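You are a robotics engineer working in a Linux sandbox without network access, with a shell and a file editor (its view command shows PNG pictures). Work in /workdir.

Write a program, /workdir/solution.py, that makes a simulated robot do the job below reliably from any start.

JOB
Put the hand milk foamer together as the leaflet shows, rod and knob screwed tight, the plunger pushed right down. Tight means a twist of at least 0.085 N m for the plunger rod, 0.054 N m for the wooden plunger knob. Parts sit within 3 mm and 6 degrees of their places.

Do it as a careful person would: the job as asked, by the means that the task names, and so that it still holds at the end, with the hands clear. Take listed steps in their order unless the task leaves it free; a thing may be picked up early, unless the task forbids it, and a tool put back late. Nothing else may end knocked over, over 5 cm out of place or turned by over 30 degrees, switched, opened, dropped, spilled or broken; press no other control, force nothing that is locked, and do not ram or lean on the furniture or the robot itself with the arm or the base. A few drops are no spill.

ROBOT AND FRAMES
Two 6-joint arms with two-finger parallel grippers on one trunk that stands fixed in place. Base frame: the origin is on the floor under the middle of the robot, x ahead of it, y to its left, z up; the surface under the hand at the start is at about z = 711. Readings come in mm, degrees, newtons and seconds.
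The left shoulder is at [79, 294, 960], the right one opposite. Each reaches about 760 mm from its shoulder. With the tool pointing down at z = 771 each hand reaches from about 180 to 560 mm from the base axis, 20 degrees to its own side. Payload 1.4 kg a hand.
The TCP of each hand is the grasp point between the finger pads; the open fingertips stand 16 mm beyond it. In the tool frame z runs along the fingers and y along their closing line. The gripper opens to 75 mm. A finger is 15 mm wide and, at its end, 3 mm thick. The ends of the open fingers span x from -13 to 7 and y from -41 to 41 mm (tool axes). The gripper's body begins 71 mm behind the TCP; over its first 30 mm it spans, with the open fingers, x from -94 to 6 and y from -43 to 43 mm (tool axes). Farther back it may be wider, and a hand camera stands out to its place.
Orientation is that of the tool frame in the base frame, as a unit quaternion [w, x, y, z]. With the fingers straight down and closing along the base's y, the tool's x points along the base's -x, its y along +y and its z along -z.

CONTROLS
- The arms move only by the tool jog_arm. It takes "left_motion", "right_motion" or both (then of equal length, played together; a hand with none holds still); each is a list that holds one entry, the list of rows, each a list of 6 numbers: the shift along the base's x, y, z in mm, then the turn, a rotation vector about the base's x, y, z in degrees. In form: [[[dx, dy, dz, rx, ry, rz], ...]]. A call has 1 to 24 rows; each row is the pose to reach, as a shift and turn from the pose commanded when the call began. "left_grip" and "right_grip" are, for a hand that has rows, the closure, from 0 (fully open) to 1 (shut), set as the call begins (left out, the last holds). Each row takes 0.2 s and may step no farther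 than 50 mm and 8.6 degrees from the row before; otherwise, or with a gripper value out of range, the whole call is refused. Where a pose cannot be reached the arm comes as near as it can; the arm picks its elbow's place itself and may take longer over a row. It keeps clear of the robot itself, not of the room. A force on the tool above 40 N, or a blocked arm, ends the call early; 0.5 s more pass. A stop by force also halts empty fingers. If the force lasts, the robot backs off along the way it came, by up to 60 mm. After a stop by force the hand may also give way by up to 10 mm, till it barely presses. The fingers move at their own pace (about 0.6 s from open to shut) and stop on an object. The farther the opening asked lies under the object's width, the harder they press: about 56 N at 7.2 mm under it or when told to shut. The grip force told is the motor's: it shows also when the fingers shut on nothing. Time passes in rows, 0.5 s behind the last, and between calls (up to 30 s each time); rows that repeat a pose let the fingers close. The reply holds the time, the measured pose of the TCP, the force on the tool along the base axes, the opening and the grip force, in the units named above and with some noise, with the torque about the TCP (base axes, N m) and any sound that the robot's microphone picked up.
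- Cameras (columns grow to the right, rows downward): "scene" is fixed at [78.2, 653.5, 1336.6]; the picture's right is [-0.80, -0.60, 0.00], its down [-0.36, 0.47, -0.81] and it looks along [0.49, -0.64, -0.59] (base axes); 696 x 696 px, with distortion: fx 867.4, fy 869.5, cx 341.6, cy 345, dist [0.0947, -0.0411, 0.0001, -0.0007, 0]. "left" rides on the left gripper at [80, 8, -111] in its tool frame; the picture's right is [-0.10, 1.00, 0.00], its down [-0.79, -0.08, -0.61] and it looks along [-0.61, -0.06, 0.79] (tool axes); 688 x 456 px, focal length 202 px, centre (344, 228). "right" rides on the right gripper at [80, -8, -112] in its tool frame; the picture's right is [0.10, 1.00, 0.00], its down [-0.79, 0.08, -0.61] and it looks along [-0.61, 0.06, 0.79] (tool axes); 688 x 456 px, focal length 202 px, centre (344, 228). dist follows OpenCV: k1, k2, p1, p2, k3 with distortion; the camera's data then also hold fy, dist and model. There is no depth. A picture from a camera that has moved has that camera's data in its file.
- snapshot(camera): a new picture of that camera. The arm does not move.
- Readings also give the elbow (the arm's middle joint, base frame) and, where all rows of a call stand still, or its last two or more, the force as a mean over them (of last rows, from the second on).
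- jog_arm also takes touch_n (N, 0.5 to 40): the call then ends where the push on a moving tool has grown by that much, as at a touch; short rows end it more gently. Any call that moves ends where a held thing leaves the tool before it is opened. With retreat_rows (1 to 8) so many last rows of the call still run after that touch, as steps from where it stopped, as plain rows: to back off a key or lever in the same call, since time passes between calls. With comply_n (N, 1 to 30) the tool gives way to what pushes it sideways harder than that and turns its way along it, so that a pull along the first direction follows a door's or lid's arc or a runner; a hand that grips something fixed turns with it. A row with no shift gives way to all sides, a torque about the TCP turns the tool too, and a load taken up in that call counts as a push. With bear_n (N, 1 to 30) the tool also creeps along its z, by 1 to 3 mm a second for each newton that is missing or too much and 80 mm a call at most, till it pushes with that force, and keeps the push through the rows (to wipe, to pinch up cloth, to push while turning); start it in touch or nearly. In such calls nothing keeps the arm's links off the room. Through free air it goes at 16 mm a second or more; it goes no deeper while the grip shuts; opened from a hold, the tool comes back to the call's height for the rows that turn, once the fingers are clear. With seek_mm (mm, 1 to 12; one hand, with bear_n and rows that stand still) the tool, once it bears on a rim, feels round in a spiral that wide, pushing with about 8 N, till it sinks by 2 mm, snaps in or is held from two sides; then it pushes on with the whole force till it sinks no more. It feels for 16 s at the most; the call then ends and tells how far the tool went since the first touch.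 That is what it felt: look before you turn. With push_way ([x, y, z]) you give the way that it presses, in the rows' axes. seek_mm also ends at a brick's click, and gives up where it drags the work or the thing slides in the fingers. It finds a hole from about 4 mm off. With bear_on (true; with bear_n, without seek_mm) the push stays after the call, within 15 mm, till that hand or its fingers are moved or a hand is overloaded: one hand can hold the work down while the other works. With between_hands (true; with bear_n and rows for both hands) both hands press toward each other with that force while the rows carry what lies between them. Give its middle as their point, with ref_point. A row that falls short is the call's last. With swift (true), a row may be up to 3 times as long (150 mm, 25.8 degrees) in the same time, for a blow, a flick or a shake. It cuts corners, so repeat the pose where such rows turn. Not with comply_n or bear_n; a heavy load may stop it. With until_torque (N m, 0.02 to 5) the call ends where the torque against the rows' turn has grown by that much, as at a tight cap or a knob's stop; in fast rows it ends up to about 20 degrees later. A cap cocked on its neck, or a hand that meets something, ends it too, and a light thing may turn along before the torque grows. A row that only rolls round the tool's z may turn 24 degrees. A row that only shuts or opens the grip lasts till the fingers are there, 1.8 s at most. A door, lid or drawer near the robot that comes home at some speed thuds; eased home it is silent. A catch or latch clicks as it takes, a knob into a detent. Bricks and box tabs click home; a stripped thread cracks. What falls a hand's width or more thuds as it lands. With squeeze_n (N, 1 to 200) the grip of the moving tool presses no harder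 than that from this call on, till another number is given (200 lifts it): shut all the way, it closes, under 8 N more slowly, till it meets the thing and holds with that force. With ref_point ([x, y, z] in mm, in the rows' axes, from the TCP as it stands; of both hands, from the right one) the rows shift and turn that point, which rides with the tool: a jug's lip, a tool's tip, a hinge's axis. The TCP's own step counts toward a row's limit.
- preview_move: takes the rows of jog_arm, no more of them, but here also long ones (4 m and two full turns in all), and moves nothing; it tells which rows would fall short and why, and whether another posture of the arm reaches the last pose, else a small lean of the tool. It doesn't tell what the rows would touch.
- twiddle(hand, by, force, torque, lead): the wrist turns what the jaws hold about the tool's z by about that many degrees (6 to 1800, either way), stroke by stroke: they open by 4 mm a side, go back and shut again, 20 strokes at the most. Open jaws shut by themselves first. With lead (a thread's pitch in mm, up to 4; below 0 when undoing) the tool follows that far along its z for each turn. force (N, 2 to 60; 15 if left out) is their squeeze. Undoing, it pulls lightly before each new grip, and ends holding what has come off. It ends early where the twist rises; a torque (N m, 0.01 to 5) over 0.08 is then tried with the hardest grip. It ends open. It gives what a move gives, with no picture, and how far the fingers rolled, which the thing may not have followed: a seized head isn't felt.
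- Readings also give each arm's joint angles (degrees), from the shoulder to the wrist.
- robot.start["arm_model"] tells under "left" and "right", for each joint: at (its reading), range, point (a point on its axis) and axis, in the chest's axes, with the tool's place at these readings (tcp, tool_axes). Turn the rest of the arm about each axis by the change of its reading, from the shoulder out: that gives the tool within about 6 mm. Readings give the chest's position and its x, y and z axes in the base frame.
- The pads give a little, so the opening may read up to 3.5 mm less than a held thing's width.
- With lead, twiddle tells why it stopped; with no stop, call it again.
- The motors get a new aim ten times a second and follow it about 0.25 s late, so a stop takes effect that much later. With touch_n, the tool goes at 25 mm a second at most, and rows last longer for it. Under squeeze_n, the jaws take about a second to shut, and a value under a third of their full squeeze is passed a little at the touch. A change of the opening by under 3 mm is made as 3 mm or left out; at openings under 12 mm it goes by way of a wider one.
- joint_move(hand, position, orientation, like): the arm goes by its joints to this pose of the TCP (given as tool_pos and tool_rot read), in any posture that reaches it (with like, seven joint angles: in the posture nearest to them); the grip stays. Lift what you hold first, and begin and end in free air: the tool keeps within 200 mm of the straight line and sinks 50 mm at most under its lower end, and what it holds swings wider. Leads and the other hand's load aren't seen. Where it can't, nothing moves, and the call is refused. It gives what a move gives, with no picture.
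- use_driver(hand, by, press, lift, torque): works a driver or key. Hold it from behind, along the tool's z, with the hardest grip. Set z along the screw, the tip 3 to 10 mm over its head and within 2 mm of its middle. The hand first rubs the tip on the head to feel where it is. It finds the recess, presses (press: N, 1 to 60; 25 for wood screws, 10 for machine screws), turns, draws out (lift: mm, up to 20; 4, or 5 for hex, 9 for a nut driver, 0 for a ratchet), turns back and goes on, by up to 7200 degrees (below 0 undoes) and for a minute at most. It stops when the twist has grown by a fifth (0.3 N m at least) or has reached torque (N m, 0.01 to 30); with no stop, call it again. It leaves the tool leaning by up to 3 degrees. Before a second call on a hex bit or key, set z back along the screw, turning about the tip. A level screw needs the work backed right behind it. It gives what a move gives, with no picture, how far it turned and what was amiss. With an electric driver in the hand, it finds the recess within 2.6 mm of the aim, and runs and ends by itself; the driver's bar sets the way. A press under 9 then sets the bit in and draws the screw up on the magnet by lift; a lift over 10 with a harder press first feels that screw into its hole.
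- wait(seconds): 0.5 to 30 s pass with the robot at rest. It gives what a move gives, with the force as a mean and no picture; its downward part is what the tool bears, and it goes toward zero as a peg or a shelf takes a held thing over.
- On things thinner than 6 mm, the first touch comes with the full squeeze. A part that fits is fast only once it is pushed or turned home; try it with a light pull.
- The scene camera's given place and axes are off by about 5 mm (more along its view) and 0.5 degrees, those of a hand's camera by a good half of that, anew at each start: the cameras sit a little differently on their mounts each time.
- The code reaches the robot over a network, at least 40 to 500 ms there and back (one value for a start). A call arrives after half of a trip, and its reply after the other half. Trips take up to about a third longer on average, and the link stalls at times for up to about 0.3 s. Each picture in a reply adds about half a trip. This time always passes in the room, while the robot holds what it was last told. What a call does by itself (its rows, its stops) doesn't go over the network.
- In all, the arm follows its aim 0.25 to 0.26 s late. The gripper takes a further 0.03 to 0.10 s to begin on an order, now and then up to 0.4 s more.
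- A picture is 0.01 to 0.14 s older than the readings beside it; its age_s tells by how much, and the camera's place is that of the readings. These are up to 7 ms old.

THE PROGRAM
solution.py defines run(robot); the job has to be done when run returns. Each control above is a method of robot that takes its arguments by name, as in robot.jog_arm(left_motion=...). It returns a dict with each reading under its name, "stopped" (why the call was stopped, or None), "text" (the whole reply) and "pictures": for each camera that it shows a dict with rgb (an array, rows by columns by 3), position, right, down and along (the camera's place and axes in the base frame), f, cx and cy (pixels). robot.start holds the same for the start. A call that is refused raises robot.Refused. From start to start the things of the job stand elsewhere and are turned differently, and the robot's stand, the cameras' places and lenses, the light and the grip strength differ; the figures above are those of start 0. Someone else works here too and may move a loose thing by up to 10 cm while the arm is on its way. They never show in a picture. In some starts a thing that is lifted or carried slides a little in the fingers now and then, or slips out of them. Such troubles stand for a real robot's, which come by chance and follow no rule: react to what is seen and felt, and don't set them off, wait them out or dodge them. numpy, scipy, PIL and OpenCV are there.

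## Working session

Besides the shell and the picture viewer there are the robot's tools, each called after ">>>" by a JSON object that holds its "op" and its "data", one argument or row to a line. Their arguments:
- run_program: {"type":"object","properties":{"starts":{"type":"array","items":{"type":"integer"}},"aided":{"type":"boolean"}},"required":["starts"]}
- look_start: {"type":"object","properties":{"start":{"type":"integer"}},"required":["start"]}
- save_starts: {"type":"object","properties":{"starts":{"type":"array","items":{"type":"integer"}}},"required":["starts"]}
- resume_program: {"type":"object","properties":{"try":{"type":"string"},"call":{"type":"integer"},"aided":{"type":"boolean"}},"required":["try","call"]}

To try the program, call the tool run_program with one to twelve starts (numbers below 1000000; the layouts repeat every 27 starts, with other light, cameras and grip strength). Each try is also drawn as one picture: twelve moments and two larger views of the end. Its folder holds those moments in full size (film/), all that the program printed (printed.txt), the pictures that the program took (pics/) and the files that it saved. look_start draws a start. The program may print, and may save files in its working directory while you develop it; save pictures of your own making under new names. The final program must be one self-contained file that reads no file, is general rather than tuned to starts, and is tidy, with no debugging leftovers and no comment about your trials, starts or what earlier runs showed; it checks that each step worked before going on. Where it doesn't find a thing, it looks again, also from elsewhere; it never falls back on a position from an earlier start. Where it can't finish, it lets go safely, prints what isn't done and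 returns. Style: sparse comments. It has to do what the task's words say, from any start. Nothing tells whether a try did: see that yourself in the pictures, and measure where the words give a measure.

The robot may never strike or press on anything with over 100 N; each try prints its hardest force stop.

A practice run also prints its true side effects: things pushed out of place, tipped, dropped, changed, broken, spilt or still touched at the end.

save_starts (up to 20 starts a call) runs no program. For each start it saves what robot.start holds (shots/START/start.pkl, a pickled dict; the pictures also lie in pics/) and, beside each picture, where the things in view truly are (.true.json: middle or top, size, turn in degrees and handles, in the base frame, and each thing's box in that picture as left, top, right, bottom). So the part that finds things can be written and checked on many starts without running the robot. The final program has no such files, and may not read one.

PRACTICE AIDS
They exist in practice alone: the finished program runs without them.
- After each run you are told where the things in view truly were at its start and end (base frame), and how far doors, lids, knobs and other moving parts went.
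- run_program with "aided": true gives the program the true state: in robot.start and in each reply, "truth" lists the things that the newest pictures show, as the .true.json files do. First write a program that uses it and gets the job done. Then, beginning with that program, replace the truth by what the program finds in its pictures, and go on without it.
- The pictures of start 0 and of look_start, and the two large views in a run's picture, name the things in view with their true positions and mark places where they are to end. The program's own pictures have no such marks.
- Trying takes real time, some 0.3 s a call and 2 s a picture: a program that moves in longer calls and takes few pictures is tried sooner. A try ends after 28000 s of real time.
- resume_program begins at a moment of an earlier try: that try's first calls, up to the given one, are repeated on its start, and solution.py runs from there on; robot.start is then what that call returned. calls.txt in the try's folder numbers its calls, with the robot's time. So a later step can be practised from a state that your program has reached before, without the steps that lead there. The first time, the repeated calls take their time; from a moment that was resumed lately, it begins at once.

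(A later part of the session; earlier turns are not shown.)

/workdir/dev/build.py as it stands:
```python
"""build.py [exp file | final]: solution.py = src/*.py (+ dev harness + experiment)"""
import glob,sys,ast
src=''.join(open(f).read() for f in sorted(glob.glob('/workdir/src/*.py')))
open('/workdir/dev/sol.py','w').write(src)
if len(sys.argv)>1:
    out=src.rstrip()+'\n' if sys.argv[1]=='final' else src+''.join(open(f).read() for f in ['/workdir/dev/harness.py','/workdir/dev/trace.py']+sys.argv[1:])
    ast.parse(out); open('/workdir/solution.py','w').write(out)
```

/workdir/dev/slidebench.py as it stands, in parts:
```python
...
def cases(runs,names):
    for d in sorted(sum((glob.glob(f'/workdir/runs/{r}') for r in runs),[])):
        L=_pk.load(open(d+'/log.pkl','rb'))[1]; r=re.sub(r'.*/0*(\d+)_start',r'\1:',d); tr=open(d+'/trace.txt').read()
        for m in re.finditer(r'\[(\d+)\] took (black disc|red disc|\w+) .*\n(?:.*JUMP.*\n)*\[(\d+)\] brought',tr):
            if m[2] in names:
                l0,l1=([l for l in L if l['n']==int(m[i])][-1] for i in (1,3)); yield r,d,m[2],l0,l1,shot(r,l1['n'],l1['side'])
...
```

View /workdir/runs/041_start203/film.png

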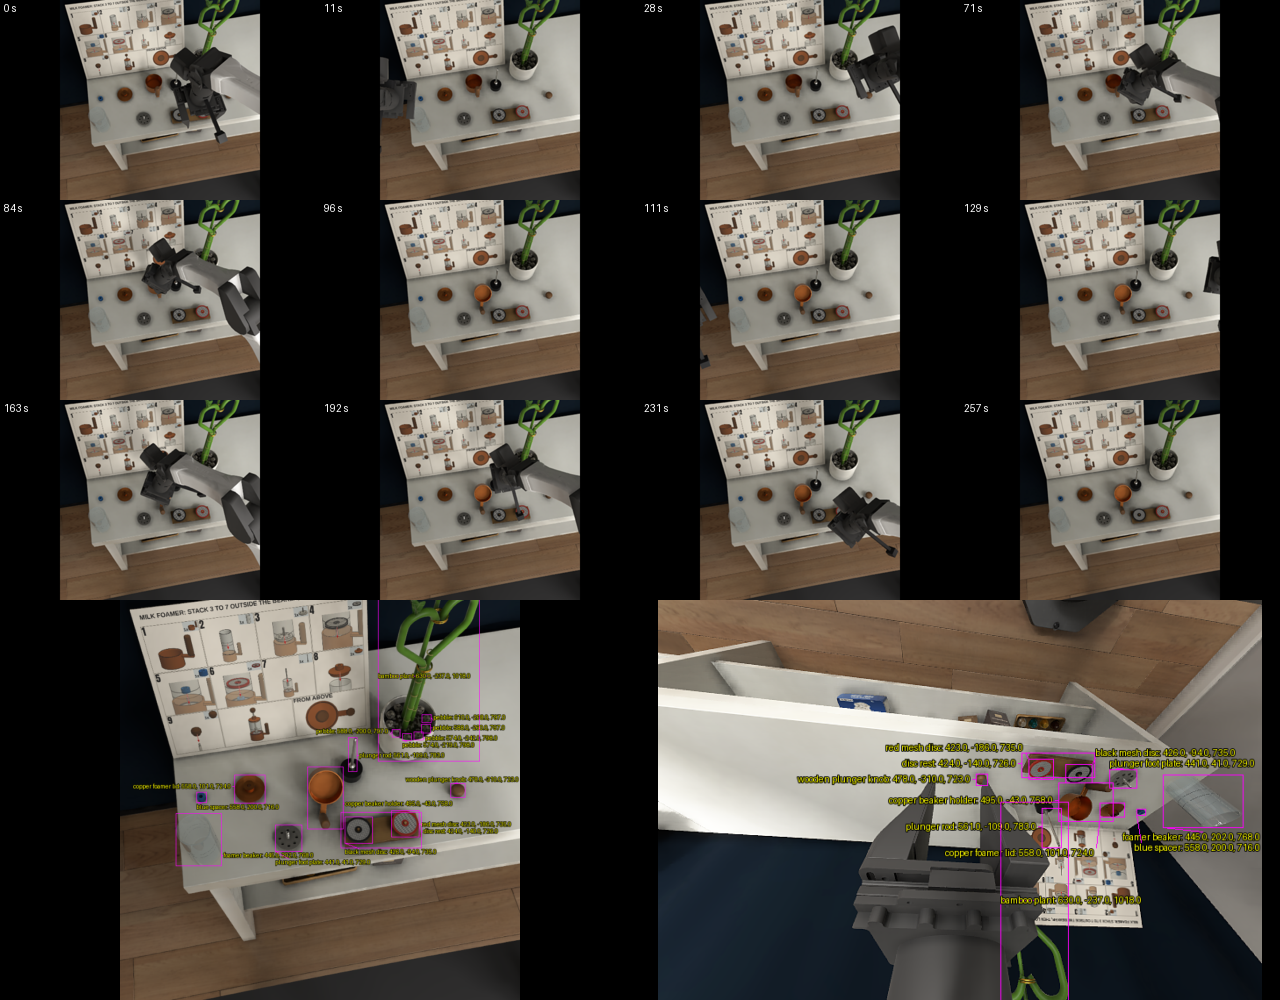

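View /workdir/runs/041_start196/film.png

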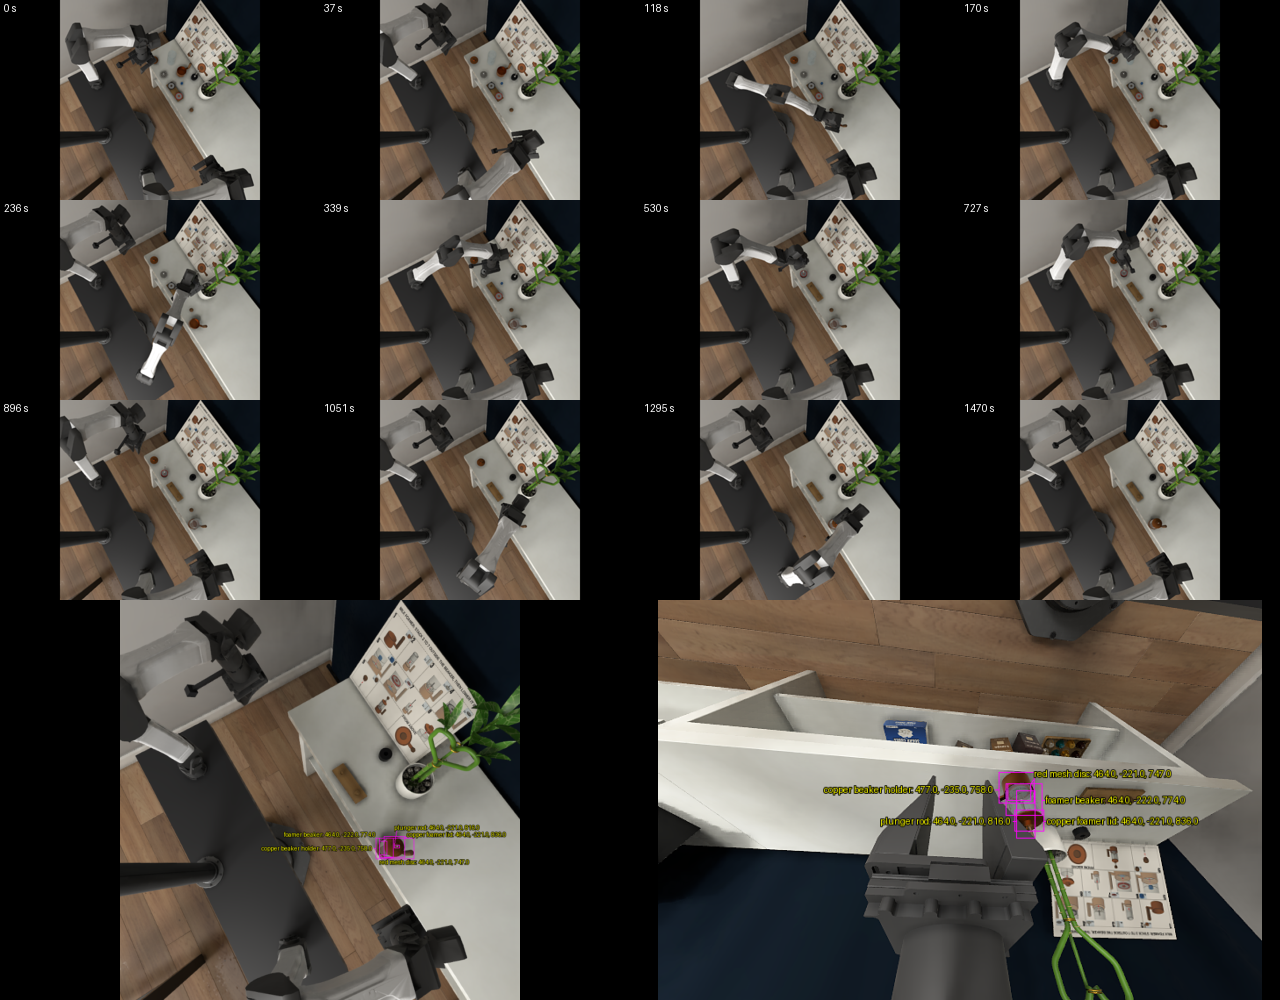

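View /workdir/runs/041_start199/film.png

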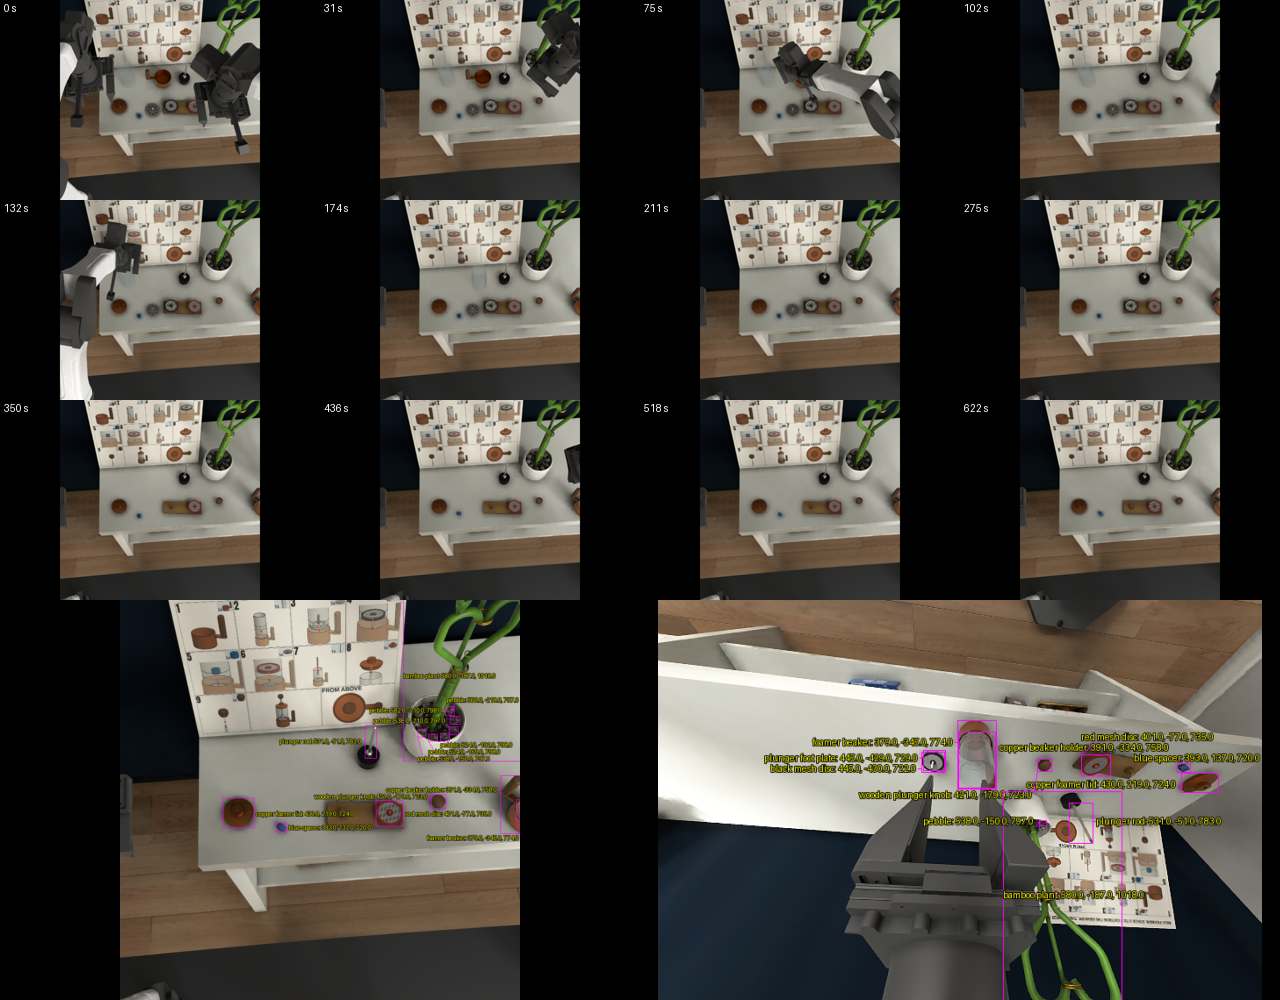

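```bash
cd /workdir; cat dev/replay.py; cat dev/off.py; cat dev/harness.py; cat dev/trace.py; cat dev/xa.py; cat dev/xt.py
```

```text
"""replay.py run:start [last call] [prof]: runs the present sources against the recorded replies, as long as the kinds of call agree"""
import sys,resource,cProfile,pstats
exec(open('/workdir/dev/off.py').read().split("\nif __na"+"me__")[0]); exec(open('/workdir/dev/trace.py').read()); exec(open('/workdir/dev/xa.py').read())
cp=lambda *a:None
r=sys.argv[1]; first,last=([0]+[int(v) for v in sys.argv[2].split('-')])[-2:]; log=_pk.load(open(rundir(r)+'/log.pkl','rb'))[0]
files={s:sorted(glob.glob(f'{rundir(r)}/pics/*_{s}.png'),key=lambda f:int(os.path.basename(f).split('_')[0]))[1:] for s in ('left','right')}
class End(BaseException): pass
class R:
    Refused=KeyboardInterrupt; i=0
    start={} if first else _pk.load(open('/workdir/shots/%s/start.pkl'%r.split(':')[1],'rb'))
    def nxt(s,name):
        if s.i>=min(last,len(log)) or log[s.i][1]!=name: print('end at',s.i); raise End
        s.i+=1; return dict(log[s.i-1][3])
    def jog_arm(s,**k): return s.nxt('jog_arm')
    def snapshot(s,camera):
        rep=s.nxt('snapshot'); f=files[camera].pop(0)[:-4]; d=json.load(open(f+'.json')); d['rgb']=np.array(Image.open(f+'.png').convert('RGB')); rep['pictures']={camera:d}; return rep
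def main():
    try:
        if not first: return exp(Tap(R()))
        rb=R(); n=max(k for k in (int(os.path.basename(f)[2:-4]) for f in glob.glob(rundir(r)+'/cp*.pkl')) if k<=first)
        tap=Tap(rb,n); rb.i=n
        for e in log[:n]:
            tap.note(e[3])
            if e[1]=='snapshot': files[e[2]['camera']].pop(0)
        j=load_state(f'{rundir(r)}/cp{n}.pkl',tap); exp(tap,j,j.step)
    except End: pass
t0=_tm.process_time()
if len(sys.argv)>3: cProfile.run('main()','/tmp/prof'); pstats.Stats('/tmp/prof').sort_stats('cumtime').print_stats(45)
else: main()
print('cpu %.0f s, peak %d MB'%(_tm.process_time()-t0,resource.getrusage(resource.RUSAGE_SELF).ru_maxrss/1024))
"""offline helpers: load a saved look, rerun it, draw overlays"""
import glob,json,sys,os
from PIL import Image
os.system('python3 /workdir/dev/build.py')
exec(open('/workdir/dev/sol.py').read()+open('/workdir/dev/harness.py').read())
SAVE_LOOKS=False
def rundir(r): return glob.glob('/workdir/runs/%03d_start%s'%(int(str(r).split(':')[0]),(str(r).split(':')+['*'])[1]))[0]
def shot(r,n,side):
    files=sorted(glob.glob(f'{rundir(r)}/pics/*_{side}.png'),key=lambda f:int(os.path.basename(f).split('_')[0]))
    ns=[e[0] for e in _pk.load(open(rundir(r)+'/log.pkl','rb'))[0] if e[1]=='snapshot' and e[2]['camera']==side]
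    f=(files[0] if n==0 else files[len(files)-len(ns)+ns.index(n)])[:-4]; d=json.load(open(f+'.json')); d={k:np.array(v) if isinstance(v,list) else v for k,v in d.items()}
    d['rgb']=np.array(Image.open(f+'.png').convert('RGB')); return d
def looks(r): return sorted((int(os.path.basename(f)[4:].split('_')[0]),f[:-4].split('_')[-1]) for f in glob.glob(rundir(r)+'/look*.pkl'))
def state(r,n,side=None):
    f=glob.glob(f'{rundir(r)}/look{n}_{side or "*"}.pkl')[0]; w,side,n=load_state(f,None)
    arm=w.left if side=='left' else w.right; p=Picture(shot(r,n,side)); p.mask_hand(arm.mount,arm.width); p.n=n
    return w,arm,p
def overlay(w,arm,p,box=None,k=1,mask=False,dots=True,gain=1):
    x0,y0,x1,y1=box or (0,0,688,456)
    im=np.clip((170*((p.rgb+4.)/np.percentile(p.rgb[::4,::4],85))**.7)*gain,0,255).astype(np.uint8)
    if mask: im=im.copy(); im[p.free==0,2]=160
    M=np.array([[k,0,-k*x0+(k-1)/2],[0,k,-k*y0+(k-1)/2]],float)
    im=cv2.warpAffine(im,M,(int(k*(x1-x0)),int(k*(y1-y0))),flags=cv2.INTER_CUBIC)
    oth=[(b,b.pose()) for b in w.present()]; cam=arm.camera()
    if dots:
      for b,T in oth:
        rows,_=w.edges_of(b,cam,p)
        for u in p.project(rows[:,:3]): cv2.circle(im,tuple(int(v) for v in (M@[*u,1])*16),int(16*(.6 if k<2 else 1)),(0,255,0),-1,cv2.LINE_AA,4)
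    return im
def sheet(ims,labels,cols,name='/workdir/view/a.png'):
    ims=[cv2.putText(np.ascontiguousarray(a.copy()),str(l),(5,18),0,0.6,(255,255,0),2) for a,l in zip(ims,labels)]
    H=max(a.shape[0] for a in ims);W=max(a.shape[1] for a in ims)
    ims=[np.pad(a,((0,H-a.shape[0]),(0,W-a.shape[1]),(0,0))) for a in ims]
    while len(ims)%cols: ims.append(ims[0]*0)
    Image.fromarray(np.vstack([np.hstack(ims[i:i+cols]) for i in range(0,len(ims),cols)])).save(name)
if __name__=='__main__':
    # off.py run n,n,n [zoom] [nodots]
    r=sys.argv[1]; k=float(sys.argv[3]) if len(sys.argv)>3 else 1; ims=[];L=[]
    for n in sys.argv[2].split(','):
        w,arm,p=state(r,int(n)); w.look(arm,p)
        h=int(220/k); box=None if k==1 else (344-h,200-h,344+h,200+h)
        ims.append(overlay(w,arm,p,box,k,mask=k==1,dots=len(sys.argv)<5)[::-1,::-1]);L.append(n)
    sheet(ims,L,2 if k==1 else 3)

# ================= dev harness
import pickle as _pk, time as _tm, sys as _sys, os as _os, json as _js, traceback as _tb
np.set_printoptions(precision=2, suppress=True, linewidth=200)
def tilt(T): return np.arccos(np.clip(T[2, 2], -1, 1)) / RAD
class Tap:
    def __init__(s, robot, n=0):
        s._r = robot; s.start = robot.start; s.Refused = robot.Refused; s.n = n; s.log = []; s.truth = {}; s.note(robot.start); s.t = 0
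    def note(s, r):
        t = r.get('truth') or []
        if isinstance(t, dict): t = t.get('things') or [x for v in t.values() for x in (v['things'] if isinstance(v, dict) else v)]
        for x in t: s.truth[x['name']] = x
    def __getattr__(s, name):
        f = getattr(s._r, name)
        def call(**kw):
            s.n += 1
            r = f(**kw); s.note(r); s.t = r.get('time', s.t)
            s.log.append((s.n, name, kw, {k: v for k, v in r.items() if k != 'pictures'}))
            if r.get('stopped'): print(f'  [{s.n}] STOP', r['stopped'])
            extra = [l for l in r.get('text', '').split('\n') if not l.startswith(('stops so far', 'left_', 'right_', 'time', 'chest', 'left joints', 'right joints'))]
            extra = [l for l in extra if 'stops so far' not in l and 'stopped in' not in l]
            if name != 'snapshot' and extra: print(f'  [{s.n}]', ' | '.join(extra)[:400])
            return r
        return call
class _Pk(_pk.Pickler):
    def persistent_id(s, o):
        if isinstance(o, Tap): return 'robot'
        if isinstance(o, Picture): return 'none'
        if isinstance(o, type) and globals().get(o.__name__) is o: return 'class ' + o.__name__
        for k, v in SHAPES.items():
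            if o is v: return 'shape ' + k
def save_state(o, name):
    with open(name, 'wb') as f: _Pk(f).dump(o)
def load_state(name, robot):
    class U(_pk.Unpickler):
        def persistent_load(s, k): return robot if k == 'robot' else None if k == 'none' else globals()[k[6:]] if k.startswith('class') else SHAPES[k[6:]]
    return U(open(name, 'rb')).load()
def checkpoint(w, tag=''):
    save_state(w, f'cp{w.robot.n}.pkl'); print(f'== checkpoint {w.robot.n} {tag} t={w.robot.t}')
_look, _pic = World.look, Arm.picture
def _picture(s, shot=None):
    if shot is None: p = _pic(s)
    else: p = Picture(shot); p.mask_hand(s.mount, s.width)
    p.n = s.robot.n if shot is None else 0; p.q = s.q.copy(); return p
def _logged_look(s, arm, *restless, **k):
    picture = _look(s, arm, *restless, **k)
    seen = {b.name: b.match for b in s.present() if b.match is not None}
    LOOKS.append(dict(n=picture.n, side=arm.side, q=arm.q.copy(), lag=arm.lag, cam=arm.camera(), mount=arm.mount, width=arm.width, seen=seen, poses={b.name: b.pose() for b in s.present()}, held=[b.name for b in s.present() if b.rides_on(arm)], score={b.name: b.score for b in restless}))
    return picture
LOOKS, SAVE_LOOKS, VERBOSE = [], False, False
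World.look, Arm.picture = _logged_look, _picture
TRUE = {'holder': 'copper beaker holder', 'beaker': 'foamer beaker', 'plate': 'plunger foot plate', 'black disc': 'black mesh disc', 'red disc': 'red mesh disc', 'spacer': 'blue spacer', 'rod': 'plunger rod', 'stand': 'rod stand', 'lid': 'copper foamer lid', 'knob': 'wooden plunger knob'}
def true_pose(truth, name):
    t = truth.get(TRUE['holder' if name == 'handle' else name])
    if t is None: return None
    R = rot([0, 0, t['yaw']]); p = np.array([*t['centre'][:2], t['foot_top_z'][0]], float)
    if name in ('holder', 'handle'): p += R[:, 0] * (-17.5 + (HANDLE_OUT if name == 'handle' else 0))
    return frame(p, R)
def init_from_truth(w, truth):
    for name in TRUE:
        T = true_pose(truth, name)
        if T is not None: w[name].put(None, T, [.6, .6, .1 if T[2, 3] < 712 else .5, .1, .1, 2])
    w['handle'].put(w['holder'], frame([HANDLE_OUT, 0, 0]), [1, .1, 1, 0, 0, 0])
    init_fixtures(w, truth)
def init_fixtures(w, truth):
    t = truth.get('disc rest') or dict(centre=(np.array(truth['black mesh disc']['centre']) + truth['red mesh disc']['centre']) / 2, yaw=truth['red mesh disc']['yaw']); w.fixtures['rest'] = Block([-75, -25, 0], [75, 25, 12]), frame([*t['centre'][:2], TABLE], rot([0, 0, t['yaw']]))
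    if 'bamboo plant' in truth:
        t = truth['bamboo plant']; w.fixtures['plant'] = Lathe((0, 0), (56, 0), (56, 90), (30, 90), (30, 250), (75, 250), (75, 380), (100, 380), (100, 620), (0, 620)), frame([*t['centre'][:2], TABLE])
        x, y = t['centre'][:2]; w.fixtures['leaflet'] = Block([0, -210, 0], [30, 210, 300]), frame([x + 28, y + 275, TABLE], rot([0, 20, 0]))
def tr(w, *names):
    return ' | '.join(f"{n} {w.robot.truth[TRUE[n]]['centre'][:2]} y{w.robot.truth[TRUE[n]]['yaw']:.0f} z{w.robot.truth[TRUE[n]]['foot_top_z']} t{w.robot.truth[TRUE[n]].get('tilt')}" for n in names)
def harness(robot, f, n=0, quiet=False):
    tap = Tap(robot, n); t0 = _tm.time(); out = _sys.stdout
    if quiet: _sys.stdout = open('trace.txt', 'w', buffering=1)
    try: f(tap)
    except Exception: print(_tb.format_exc())
    _pk.dump((tap.log, LOOKS), open('log.pkl', 'wb')); _sys.stdout = out
    if quiet: print(open('trace.txt').read().strip().split('\n')[-1][:150])
    print('real', round(_tm.time() - t0), 'sim', tap.t, 'calls', tap.n)
def _wrap(cls, name, after):
    f = getattr(cls, name)
    def g(s, *a, **k):
        r = f(s, *a, **k); after(s, r, *a, **k); return r
    setattr(cls, name, g)
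def _T(w, n): return true_pose(w.robot.truth, n) if n in TRUE or n == 'handle' else None
def _v(v, d=0): return '(' + ','.join(f'{x:.{d}f}' for x in v) + ')'
def _t(w, n):
    T = _T(w, n); t = w.robot.truth.get(TRUE.get(n)) or {}
    return '' if T is None else f"@{_v(T[:3, 3])}" + (f"t{t['tilt']}" if t.get('tilt') else '')
def _r(w, a, b):
    A, B = _T(w, a), _T(w, b)
    return '' if A is None or B is None else 't' + _v(A[:3, 3] - B[:3, 3])
def _m(*bs): return 'm' + ','.join('-' if b.match is None else '%.0f' % (100 * b.match) for b in bs)
def _s(b): return 's-' if b.score is None else 's%.0f' % (100 * b.score)
def _p(s, *a): print(f'[{(s.world if hasattr(s, "world") else s).robot.n}]', *a)
_wrap(Finder, 'survey', lambda s, r: _p(s, 'survey err', ' '.join('%.0f' % norm(b.point() - _T(s.world, b.name)[:3, 3]) if _T(s.world, b.name) is not None else '?' for b in s.world.things.values()), 'bounds', _v([s.world.front, s.world.back, s.world.left_end])))
_wrap(Finder, 'locate', lambda s, r, p, b, least, near=None: (s.world.robot.n > 20 or not r) and _p(s, 'LOCATE', b.name, r, len(p), _v(b.point()), _s(b), _m(b), _t(s.world, b.name)))
_wrap(Hands, 'take', lambda s, r, b, e: _p(s, 'took', b.name, s.way.part.name[:3], s.way.arm.side[0] + str(s.way.pitch), 'w', s.way.arm.width, 'tilt%.0f' % tilt(b.pose()), _m(b), _s(b), _t(s.world, b.name)))
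_wrap(Hands, 'bring', lambda s, r, *a: r and _p(s, 'brought', _v(s.held.point()), 'tilt%.0f' % tilt(s.held.pose()), _m(s.held), _s(s.held), _t(s.world, s.held.name)))
def _down(s, spots, f=Hands.set_down):
    b = s.held; f(s, spots); _p(s, 'down', b.name, _v(s.spot.point()), _v(b.point()), _t(s.world, b.name))
Hands.set_down = _down
_wrap(Hands, 'watch', lambda s, r, t, d, *a: _p(s, ' w%.1f' % d, s.held.name[:3], 'b' + _v(s.held.point() - t.point(), 1), _r(s.world, s.held.name, t.name), _m(s.held, t), _s(t.root()), _t(s.world, t.name)))
_wrap(World, 'compare', lambda s, r, *a: _p(s, ' COMPARE stay %.2f risen %.2f' % tuple(r), _t(s, 'plate')))
_wrap(Job, 'fit', lambda s, r, n: _p(s, 'fitted', n, _v(s.world[n].local()[:3, 3], 1), _r(s.world, n, FITS[n].target), _m(s.world[n]), _t(s.world, n)))
_wrap(Hands, 'sweep', lambda s, r, b, *a: _p(s, 'sweep', b.name, r and (r[0], r[1].side, '%.0f' % (180 - tilt(r.grip)))))
def _rel(w, n):
    t = w.robot.truth; o = {'rod': 'plate', 'knob': 'rod'}[n]
    return (t[TRUE[n]]['yaw'] - t[TRUE[o]]['yaw']) % 360 if t else 0
_wrap(Job, 'turn', lambda s, r, sw, F, a: _p(s, ' stroke', sw.part.name, F, '%.0f tw%.2f' % r, 'z%.1f' % sw.part.local()[2, 3], _m(sw.part), _s(sw.part.root()), 'rel%.0f' % _rel(s.world, sw.part.name), _t(s.world, sw.part.name)))
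def cp(j, tag=''):
    save_state(j, f'cp{j.world.robot.n}.pkl'); print(f'== cp {j.world.robot.n} {tag} t={j.world.robot.t}')
def _track(s, arm, picture, b, f=World.track):
    T = b.pose(); r = f(s, arm, picture, b); M = b.pose(); d = M[:3, 3] - T[:3, 3]; a = norm(rotvec(M[:3, :3] @ T[:3, :3].T))
    if norm(d) > 3.5 or a > 4: _p(s, 'JUMP', b.name, _v(d), '%.0f°' % a, 's%.0f' % (100 * r), 'now', _v(b.point()), 't%.0f' % tilt(M), _t(s, b.name))
    return r
World.track = _track
def exp(robot, j=None, first=0):
    j = j or Job(robot)
    for i, (label, step, *args) in list(enumerate(j.steps()))[first:]:
        j.step = i; cp(j, f'{i} {label}')
        trouble = j.attempt(step, *args)
        if trouble: break
    cp(j, 'end'); left = j.attempt(j.leave)
    print(f'FAILED {label}: {trouble}' if trouble else 'ALL DONE', left or '')
def run(robot): harness(robot, exp, quiet=True)
def topple(j, name, rng):
    w, h = j.world, j.hands; b = w[name]
    spots, gap = j.free_spots(b); far = j.shoulder_distances(spots).min(0)
    need = {'rod': 75, 'beaker': 55, 'holder': 45}.get(name, 35)
    merit = np.minimum(gap, need) + np.minimum(w.inside(spots), 80) / 2 - np.maximum(far - 500, 0) + 12 * rng.random(len(gap))
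    errands = j.best_spots(spots, np.where(gap > 12, merit, -np.inf))
    h.take(b, errands); arm = h.way.arm
    lean = {'rod': 35, 'beaker': 50, 'holder': 35, 'knob': 65, 'spacer': 70}[name]
    for e, sign in itertools.product(errands, rng.permutation([1, -1])):
        G = h.upright(); hinge = sign * G[:3, 1]
        if name == 'holder': hinge = np.cross(UP, b.pose()[:3, 0])
        G = turned(G, rot(lean * hinge), np.zeros(3)); c = b.shape.corner; s, k = np.sin(lean * RAD), np.cos(lean * RAD)
        top = rot(lean * hinge) @ UP * [1, 1, 0]
        G = shifted(G, (np.max(c[:, 0] * s - c[:, 1] * k) + 4) * UP - unit(top) * b.shape.height / 2 * (name != 'holder'))
        st = w.stances(arm, e.goal, G, (0, 22), width=opened(h.way.width))
        for i in rng.permutation(len(st))[:4]:
            path = w.plan(arm, shifted(st[i][1], 22 * UP), TABLE + h.way.low + 60)
            if path:
                w.make_room(arm); w.go(arm, path); arm.slide(st[i][1], 5); w.look(arm)
                print('release', name, b.point(), 'top', b.pose()[:3, 2])
                b.hand_to(None); b.known = False; h.way = h.held = None
                h.open_and_rise(arm, opened(b.shape.radius * 2 if name != 'holder' else 20)); w.robot.wait(seconds=3); arm.picture()
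                print(w.robot.truth[TRUE[name]])
                if name in ('rod', 'beaker', 'holder'):
                    t = w.robot.truth[TRUE[name]]; w.fixtures['x' + name] = Lathe((0, 0), (55, 0), (55, 60 if name != 'rod' else 15), (0, 60)), frame([*t['centre'][:2], TABLE])
                else:
                    t = w.robot.truth[TRUE[name]]; w.fixtures['x' + name] = Lathe((0, 0), (15, 0), (15, 27), (0, 27)), frame([*t['centre'][:2], TABLE])
                return
    print('cannot topple', name); h.set_down(errands)
def exp(robot):
    j = Job(robot); w = j.world; j.finder.survey(); rng = np.random.default_rng(int(abs(w['lid'].point()[1])))
    for name in ('rod', 'beaker', 'holder', 'knob', 'spacer'):
        try: topple(j, name, rng)
        except Trouble as e: print('trouble', name, e)
        cp(j, name)
    for a in w.arms: w.park(a)
    cp(j, 'toppled')
    views = j.finder.tour(LOOKOUTS[0]); keep = [(a.side, q, p.n, p.camera, a.mount, a.width) for a, q, p in views]
    for name in ('knob', 'spacer'):
        at = np.r_[robot.truth[TRUE[name]]['centre'][:2], TABLE]; arm = min(w.arms, key=lambda a: norm(a.shoulder - at))
        for pitch in (0, 30):
            st = w.stances(arm, at, hold(45, pitch), (0, 10), width=60)
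            for _, T in st[:1] + st[-1:]:
                try: w.make_room(arm); w.travel(arm, T, width=60); p = w.look(arm); keep.append((arm.side, arm.q, p.n, p.camera, arm.mount, arm.width, name))
                except Trouble as e: print(e)
    _pk.dump((keep, robot.truth), open('views.pkl', 'wb')); cp(j, 'end')
    for name in ('rod', 'beaker', 'holder', 'knob', 'spacer'): t = robot.truth[TRUE[name]]; print(name, t['centre'], t.get('tilt'), end=' | ')
def run(robot): harness(robot, exp, quiet=True)
```

```bash
cd /workdir; cat dev/crops.py; ls runs/041_start196/pics | grep png | tail -75 | tr '\n' ' '; echo; tail -130 runs/041_start196/calls.txt | awk '{printf "%s:%s%s ", $1,$2,substr($4,1,1)}'
```

```text
"""crops.py run_dir lo hi step x0 y0 x1 y1 zoom: crops of the hand pictures by call number"""
import glob,os,sys,cv2,numpy as np
d=sys.argv[1]; sel=eval(sys.argv[2]); x0,y0,x1,y1=map(int,sys.argv[3:7]); k=float(sys.argv[7])
fs=[f for f in sorted(glob.glob(f'/workdir/runs/{d}/pics/*.png'),key=lambda f:int(os.path.basename(f).split('_')[0])) if not os.path.basename(f).startswith('000')]
sn=[int(l.split()[0]) for l in open(f'/workdir/runs/{d}/calls.txt') if 'snapshot' in l]
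ims=[]
for f,n in zip(fs,sn):
    if n in sel:
        im=cv2.imread(f)[y0:y1,x0:x1][::-1,::-1]; im=np.clip(im*(200/np.percentile(im,90)),0,255).astype(np.uint8)
        im=cv2.resize(im,None,fx=k,fy=k,interpolation=cv2.INTER_CUBIC); cv2.putText(im,str(n),(2,14),0,.5,(0,255,255),1); ims.append(im)
c=max(1,1500//ims[0].shape[1]); ims+=[ims[0]*0]*(-len(ims)%c)
cv2.imwrite('/workdir/view/a.png',np.vstack([np.hstack(ims[i:i+c]) for i in range(0,len(ims),c)])); print(len(ims))
525_left.png 527_left.png 530_right.png 533_right.png 535_right.png 538_left.png 540_left.png 542_left.png 545_left.png 547_left.png 549_left.png 551_left.png 555_left.png 561_right.png 563_right.png 565_right.png 567_right.png 569_right.png 572_right.png 574_right.png 575_right.png 577_right.png 582_right.png 592_right.png 594_right.png 596_right.png 598_right.png 601_right.png 604_right.png 606_right.png 608_right.png 610_right.png 612_right.png 614_right.png 619_right.png 621_right.png 622_right.png 624_right.png 631_right.png 635_right.png 641_right.png 643_right.png 646_right.png 650_right.png 651_right.png 654_left.png 656_left.png 658_left.png 661_right.png 663_right.png 665_right.png 667_right.png 668_right.png 670_left.png 672_left.png 674_left.png 678_right.png 680_right.png 682_right.png 684_right.png 685_right.png 687_left.png 689_left.png 691_left.png 694_right.png 696_right.png 698_right.png 700_right.png 701_right.png 703_left.png 706_left.png 708_left.png 711_right.png 713_right.png 715_right.png 
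528:1162.6s 529:1165.5j 530:1167.9j 531:1170.3j 532:1172.7j 533:1175.0j 534:1177.4j 535:1179.8j 536:1182.2j 537:1182.7s 538:1185.5j 539:1185.9s 540:1190.0j 541:1190.5s 542:1193.4j 543:1193.8s 544:1195.8j 545:1198.7j 546:1199.1s 547:1207.4j 548:1209.4j 549:1209.8s 550:1212.8j 551:1213.3s 552:1216.2j 553:1216.6s 554:1219.5j 555:1220.0s 556:1222.8j 557:1223.3s 558:1226.2j 559:1226.7s 560:1229.6j 561:1231.5j 562:1234.3j 563:1234.7s 564:1241.0j 565:1241.5s 566:1242.4s 567:1245.4j 568:1245.8s 569:1248.6j 570:1251.0j 571:1253.3j 572:1255.7j 573:1258.0j 574:1260.4j 575:1260.9s 576:1263.9j 577:1266.3j 578:1268.5j 579:1269.0s 580:1271.7j 581:1274.0j 582:1276.4j 583:1278.9j 584:1281.2j 585:1281.7s 586:1285.6j 587:1286.1s 588:1290.2j 589:1292.6j 590:1293.0s 591:1294.9j 592:1297.7j 593:1298.1s 594:1299.0s 595:1304.0j 596:1308.6j 597:1309.0s 598:1313.5j 599:1314.0s 600:1318.8j 601:1319.3s 602:1323.7j 603:1328.4j 604:1328.8s 605:1333.3j 606:1333.7s 607:1338.3j 608:1338.7s 609:1343.2j 610:1345.2s 611:1346.1s 612:1351.2j 613:1351.6s 614:1356.0j 615:1356.5s 616:1361.3j 617:1361.8s 618:1366.2j 619:1370.8j 620:1371.3s 621:1375.7j 622:1376.2s 623:1380.8j 624:1381.3s 625:1385.7j 626:1387.4s 627:1388.4s 628:1393.5j 629:1393.9s 630:1398.3j 631:1398.8s 632:1403.8j 633:1404.2s 634:1408.6j 635:1413.2j 636:1413.7s 637:1417.5j 638:1418.0s 639:1422.6j 640:1423.1s 641:1427.5j 642:1429.5s 643:1430.5s 644:1435.5j 645:1436.0s 646:1440.5j 647:1440.9s 648:1445.8j 649:1446.2s 650:1450.7j 651:1455.2j 652:1455.7s 653:1459.8j 654:1460.2s 655:1464.9j 656:1465.3s 657:1469.8j 
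```

```bash
cd /workdir; python3 dev/crops.py 041_start196 "range(505,600)" 264 130 424 300 1.55
```

```text
36
```

View /workdir/view/a.png

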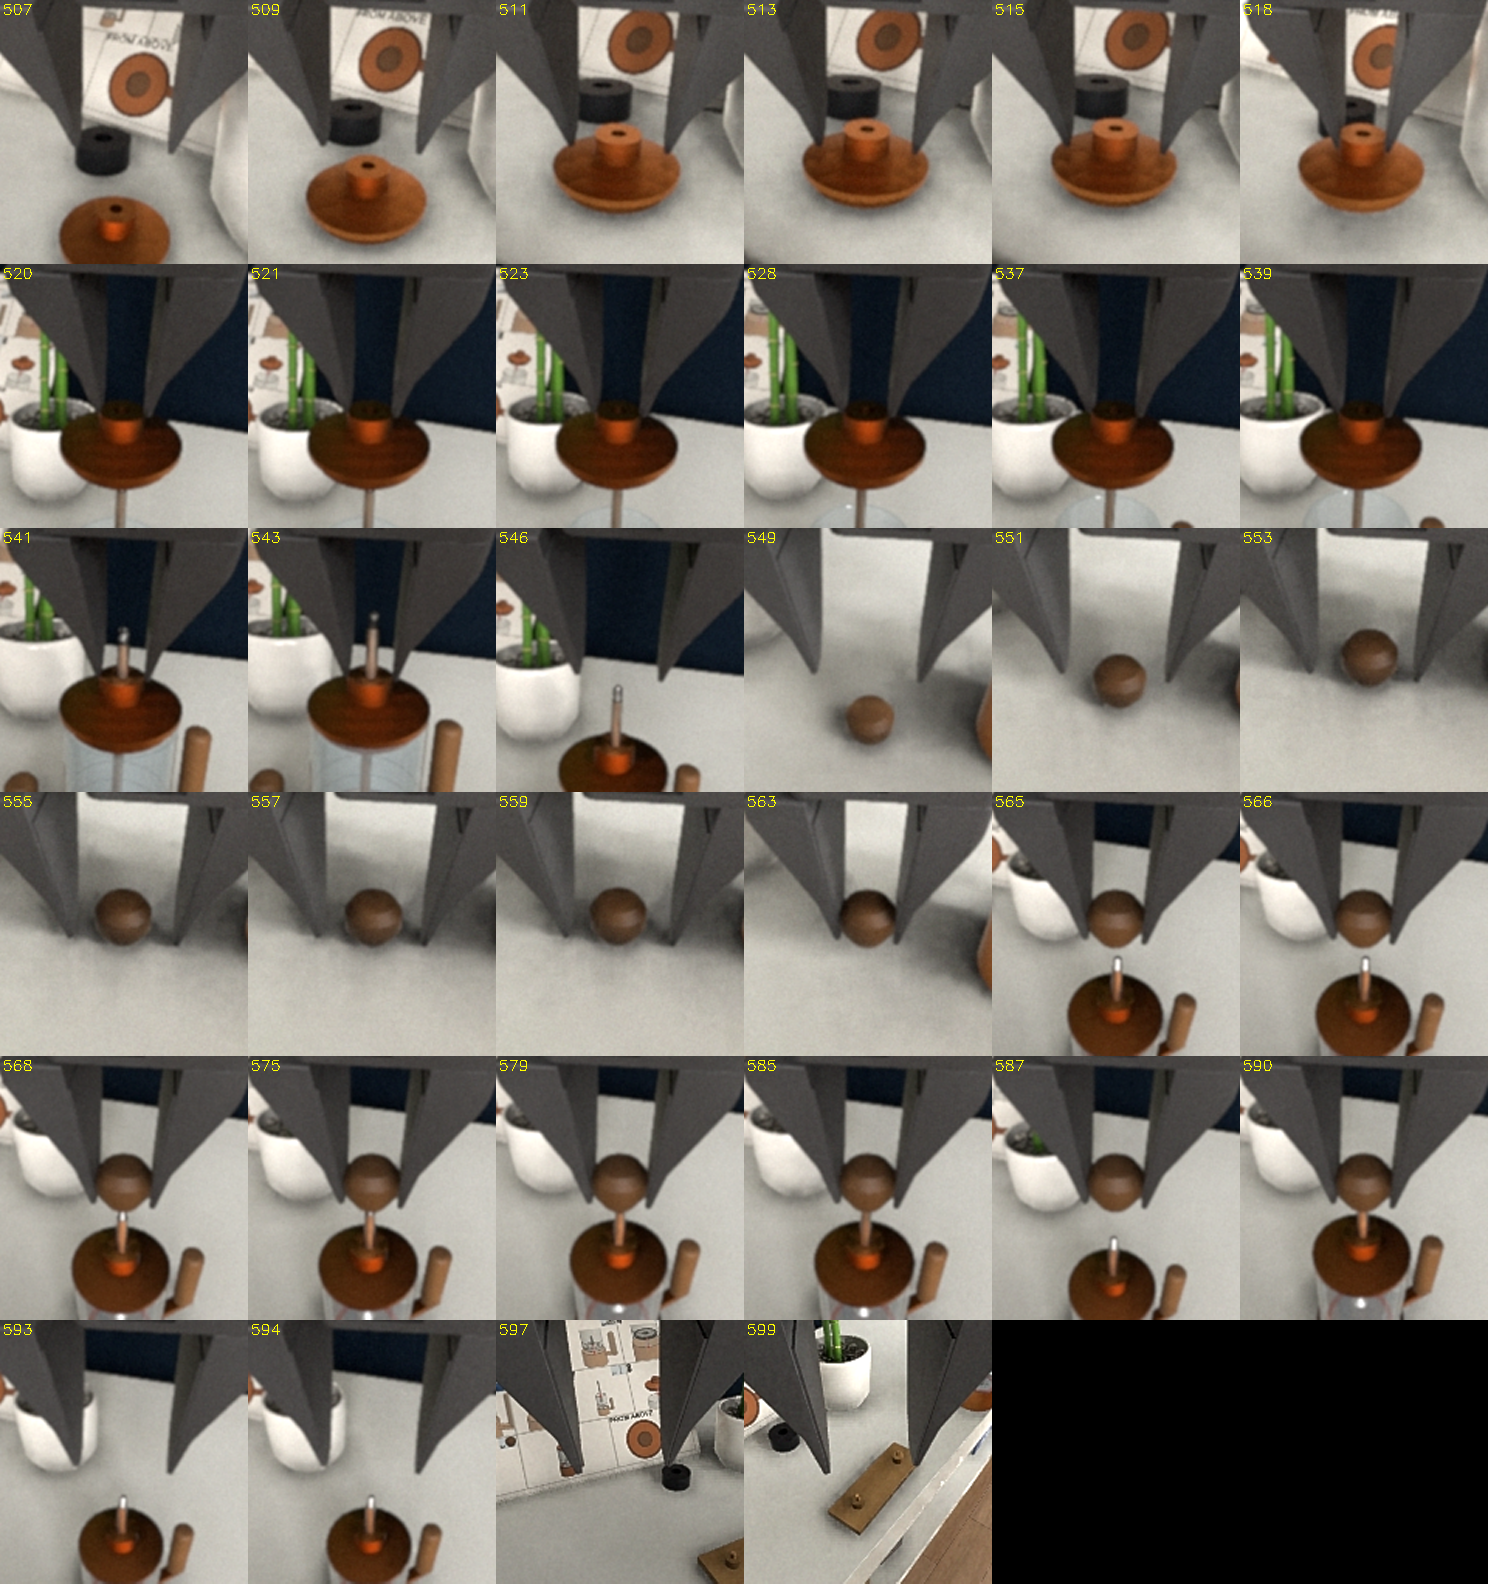

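```bash
cd /workdir; for f in runs/03[3679]_*/trace.txt; do awk -v f=$f '/COMPARE/{print f, prev2, "::", $0} {prev2=prev; prev=$3}' $f; done | sed 's/runs\///; s/\/trace.txt//' | cut -c1-110 | awk '{print}' | head -120
```

```text
033_start11 rod :: [229]  COMPARE stay 0.24 risen 0.63 @(447,-235,728)t1
033_start11 kno :: [594]  COMPARE stay 0.45 risen 0.20 @(469,262,721)
033_start11 kno :: [605]  COMPARE stay 0.36 risen 0.19 @(469,261,721)
033_start11 kno :: [624]  COMPARE stay 0.00 risen 0.60 @(466,261,755)t1
033_start14 plate :: [311]  COMPARE stay 0.14 risen 0.56 @(426,-272,731)t2
033_start14 kno :: [583]  COMPARE stay 0.00 risen 0.83 @(412,-406,760)t1
033_start19 rod :: [204]  COMPARE stay 0.51 risen 0.22 @(434,102,711)
033_start19 rod :: [225]  COMPARE stay 0.17 risen 0.65 @(429,97,728)t1
033_start19 kno :: [481]  COMPARE stay 0.00 risen 0.59 @(412,258,759)t1
033_start25 rod :: [303]  COMPARE stay 0.24 risen 0.54 @(467,-213,731)
033_start25 kno :: [621]  COMPARE stay 0.38 risen 0.01 @(464,-324,721)
033_start25 kno :: [636]  COMPARE stay 0.00 risen 0.78 @(464,-324,757)
033_start3 rod :: [208]  COMPARE stay 0.53 risen 0.12 @(412,203,711)
033_start3 rod :: [227]  COMPARE stay 0.45 risen 0.11 @(412,203,711)
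033_start3 rod :: [241]  COMPARE stay 0.25 risen 0.63 @(406,204,732)t1
033_start3 kno :: [518]  COMPARE stay 0.07 risen 0.58 @(498,171,757)
033_start5 rod :: [226]  COMPARE stay 0.19 risen 0.65 @(440,149,728)t1
033_start5 kno :: [504]  COMPARE stay 0.00 risen 0.54 @(413,-360,758)t1
033_start6 rod :: [345]  COMPARE stay 0.59 risen 0.04 @(460,263,711)
033_start6 rod :: [373]  COMPARE stay 0.41 risen 0.01 @(457,264,711)
033_start6 rod :: [394]  COMPARE stay 0.44 risen 0.11 @(458,264,711)
033_start6 rod :: [418]  COMPARE stay 0.48 risen 0.22 @(459,263,711)
033_start6 rod :: [430]  COMPARE stay 0.51 risen 0.08 @(460,263,711)
033_start6 rod :: [443]  COMPARE stay 0.49 risen 0.17 @(460,263,711)
033_start6 rod :: [459]  COMPARE stay 0.47 risen 0.25 @(461,263,711)
033_start6 rod :: [473]  COMPARE stay 0.57 risen 0.11 @(465,263,711)
033_start6 rod :: [482]  COMPARE stay 0.49 risen 0.23 @(466,262,711)
033_start6 rod :: [505]  COMPARE stay 0.56 risen 0.14 @(467,262,711)
033_start6 rod :: [526]  COMPARE stay 0.52 risen 0.13 @(467,262,711)
033_start6 rod :: [538]  COMPARE stay 0.48 risen 0.28 @(468,262,711)
033_start6 rod :: [561]  COMPARE stay 0.49 risen 0.18 @(468,262,711)
033_start6 rod :: [579]  COMPARE stay 0.60 risen 0.09 @(469,262,711)
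033_start6 rod :: [601]  COMPARE stay 0.29 risen 0.69 @(458,265,727)t1
033_start6 kno :: [901]  COMPARE stay 0.47 risen 0.60 @(468,-81,757)t1
033_start9 rod :: [236]  COMPARE stay 0.26 risen 0.55 @(409,-243,730)
033_start9 kno :: [500]  COMPARE stay 0.00 risen 0.62 @(415,2,759)
036_start123 rod :: [247]  COMPARE stay 0.62 risen 0.29 @(436,84,711)
036_start123 rod :: [268]  COMPARE stay 0.11 risen 0.69 @(433,79,733)t1
036_start137 plate :: [291]  COMPARE stay 0.19 risen 0.59 @(414,-265,730)t2
036_start137 kno :: [562]  COMPARE stay 0.00 risen 0.81 @(415,-372,757)
036_start152 plate :: [365]  COMPARE stay 0.19 risen 0.63 @(416,-288,733)t1
036_start152 kno :: [651]  COMPARE stay 0.15 risen 0.62 @(416,-419,755)
036_start155 rod :: [349]  COMPARE stay 0.45 risen 0.66 @(458,-421,729)t2
036_start155 kno :: [688]  COMPARE stay 0.61 risen 0.02 @(409,-326,721)
036_start155 kno :: [698]  COMPARE stay 0.00 risen 0.83 @(409,-324,758)
036_start157 rod :: [288]  COMPARE stay 0.27 risen 0.65 @(361,-268,731)t1
036_start157 kno :: [555]  COMPARE stay 0.56 risen 0.00 @(365,-432,721)
036_start157 kno :: [564]  COMPARE stay 0.37 risen 0.00 @(365,-432,721)
036_start157 kno :: [581]  COMPARE stay 0.05 risen 0.57 @(365,-432,758)
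036_start158 rod :: [214]  COMPARE stay 0.09 risen 0.67 @(450,184,730)
036_start158 kno :: [498]  COMPARE stay 0.00 risen 0.00 @(415,-282,721)
036_start158 kno :: [518]  COMPARE stay 0.00 risen 0.47 @(415,-282,757)
036_start159 rod :: [252]  COMPARE stay 0.32 risen 0.66 @(403,-256,730)t2
036_start159 kno :: [586]  COMPARE stay 0.00 risen 0.80 @(417,-390,756)t1
036_start161 rod :: [398]  COMPARE stay 0.27 risen 0.60 @(506,-423,732)t1
036_start161 kno :: [732]  COMPARE stay 0.38 risen 0.01 @(458,-328,721)
036_start161 kno :: [743]  COMPARE stay 0.00 risen 0.80 @(458,-327,758)t1
037_start123 rod :: [250]  COMPARE stay 0.64 risen 0.03 @(416,95,711)
037_start123 rod :: [279]  COMPARE stay 0.35 risen 0.03 @(405,91,722)t11
037_start123 rod :: [306]  COMPARE stay 0.46 risen 0.44 @(398,84,725)t7
037_start123 rod :: [334]  COMPARE stay 0.25 risen 0.27 @(399,84,727)t5
037_start123 kno :: [613]  COMPARE stay 0.00 risen 0.83 @(422,-400,757)t1
037_start161 rod :: [659]  COMPARE stay 0.20 risen 0.64 @(488,-427,728)t1
037_start161 kno :: [943]  COMPARE stay 0.37 risen 0.01 @(466,-331,721)
037_start161 kno :: [959]  COMPARE stay 0.00 risen 0.79 @(466,-330,757)t1
037_start162 rod :: [188]  COMPARE stay 0.16 risen 0.64 @(414,278,729)t2
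037_start162 kno :: [456]  COMPARE stay 0.48 risen 0.00 @(464,184,721)
037_start162 kno :: [468]  COMPARE stay 0.00 risen 0.58 @(464,185,759)
037_start163 plate :: [383]  COMPARE stay 0.59 risen 0.12 @(477,-267,711)
037_start163 rod :: [401]  COMPARE stay 0.24 risen 0.55 @(470,-268,727)
037_start163 kno :: [715]  COMPARE stay 0.00 risen 0.76 @(473,-398,759)t1
037_start167 rod :: [242]  COMPARE stay 0.19 risen 0.56 @(436,140,729)
037_start167 kno :: [516]  COMPARE stay 0.00 risen 0.42 @(414,-140,759)
037_start169 rod :: [250]  COMPARE stay 0.18 risen 0.61 @(470,194,727)t1
037_start169 kno :: [554]  COMPARE stay 0.00 risen 0.74 @(463,-224,760)
037_start171 rod :: [280]  COMPARE stay 0.27 risen 0.64 @(398,-420,728)t2
037_start171 kno :: [669]  COMPARE stay 0.00 risen 0.57 @(421,-269,756)
037_start173 rod :: [284]  COMPARE stay 0.25 risen 0.50 @(465,366,730)t1
037_start173 kno :: [607]  COMPARE stay 0.00 risen 0.50 @(475,262,757)t1
037_start183 rod :: [358]  COMPARE stay 0.57 risen 0.07 @(384,19,711)
037_start183 rod :: [381]  COMPARE stay 0.19 risen 0.65 @(378,14,731)
037_start183 kno :: [656]  COMPARE stay 0.00 risen 0.85 @(383,-427,757)t1
039_start123 rod :: [255]  COMPARE stay 0.33 risen 0.71 @(427,78,729)
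039_start123 kno :: [538]  COMPARE stay 0.00 risen 0.60 @(418,-386,757)t1
039_start195 rod :: [419]  COMPARE stay 0.34 risen 0.65 @(450,237,728)t2
039_start195 kno :: [745]  COMPARE stay 0.00 risen 0.55 @(520,309,756)t1
039_start3 rod :: [185]  COMPARE stay 0.31 risen 0.61 @(401,206,731)t1
039_start3 kno :: [468]  COMPARE stay 0.47 risen 0.15 @(501,170,721)
039_start3 kno :: [479]  COMPARE stay 0.32 risen 0.05 @(501,170,721)
039_start3 kno :: [490]  COMPARE stay 0.39 risen 0.04 @(501,169,721)
039_start3 kno :: [507]  COMPARE stay 0.15 risen 0.49 @(499,170,759)
```

```bash
cd /workdir; python3 dev/crops.py 041_start196 "[585,587,590]" 284 60 404 260 4; python3 dev/build.py dev/xa.py
```

```text
3
```

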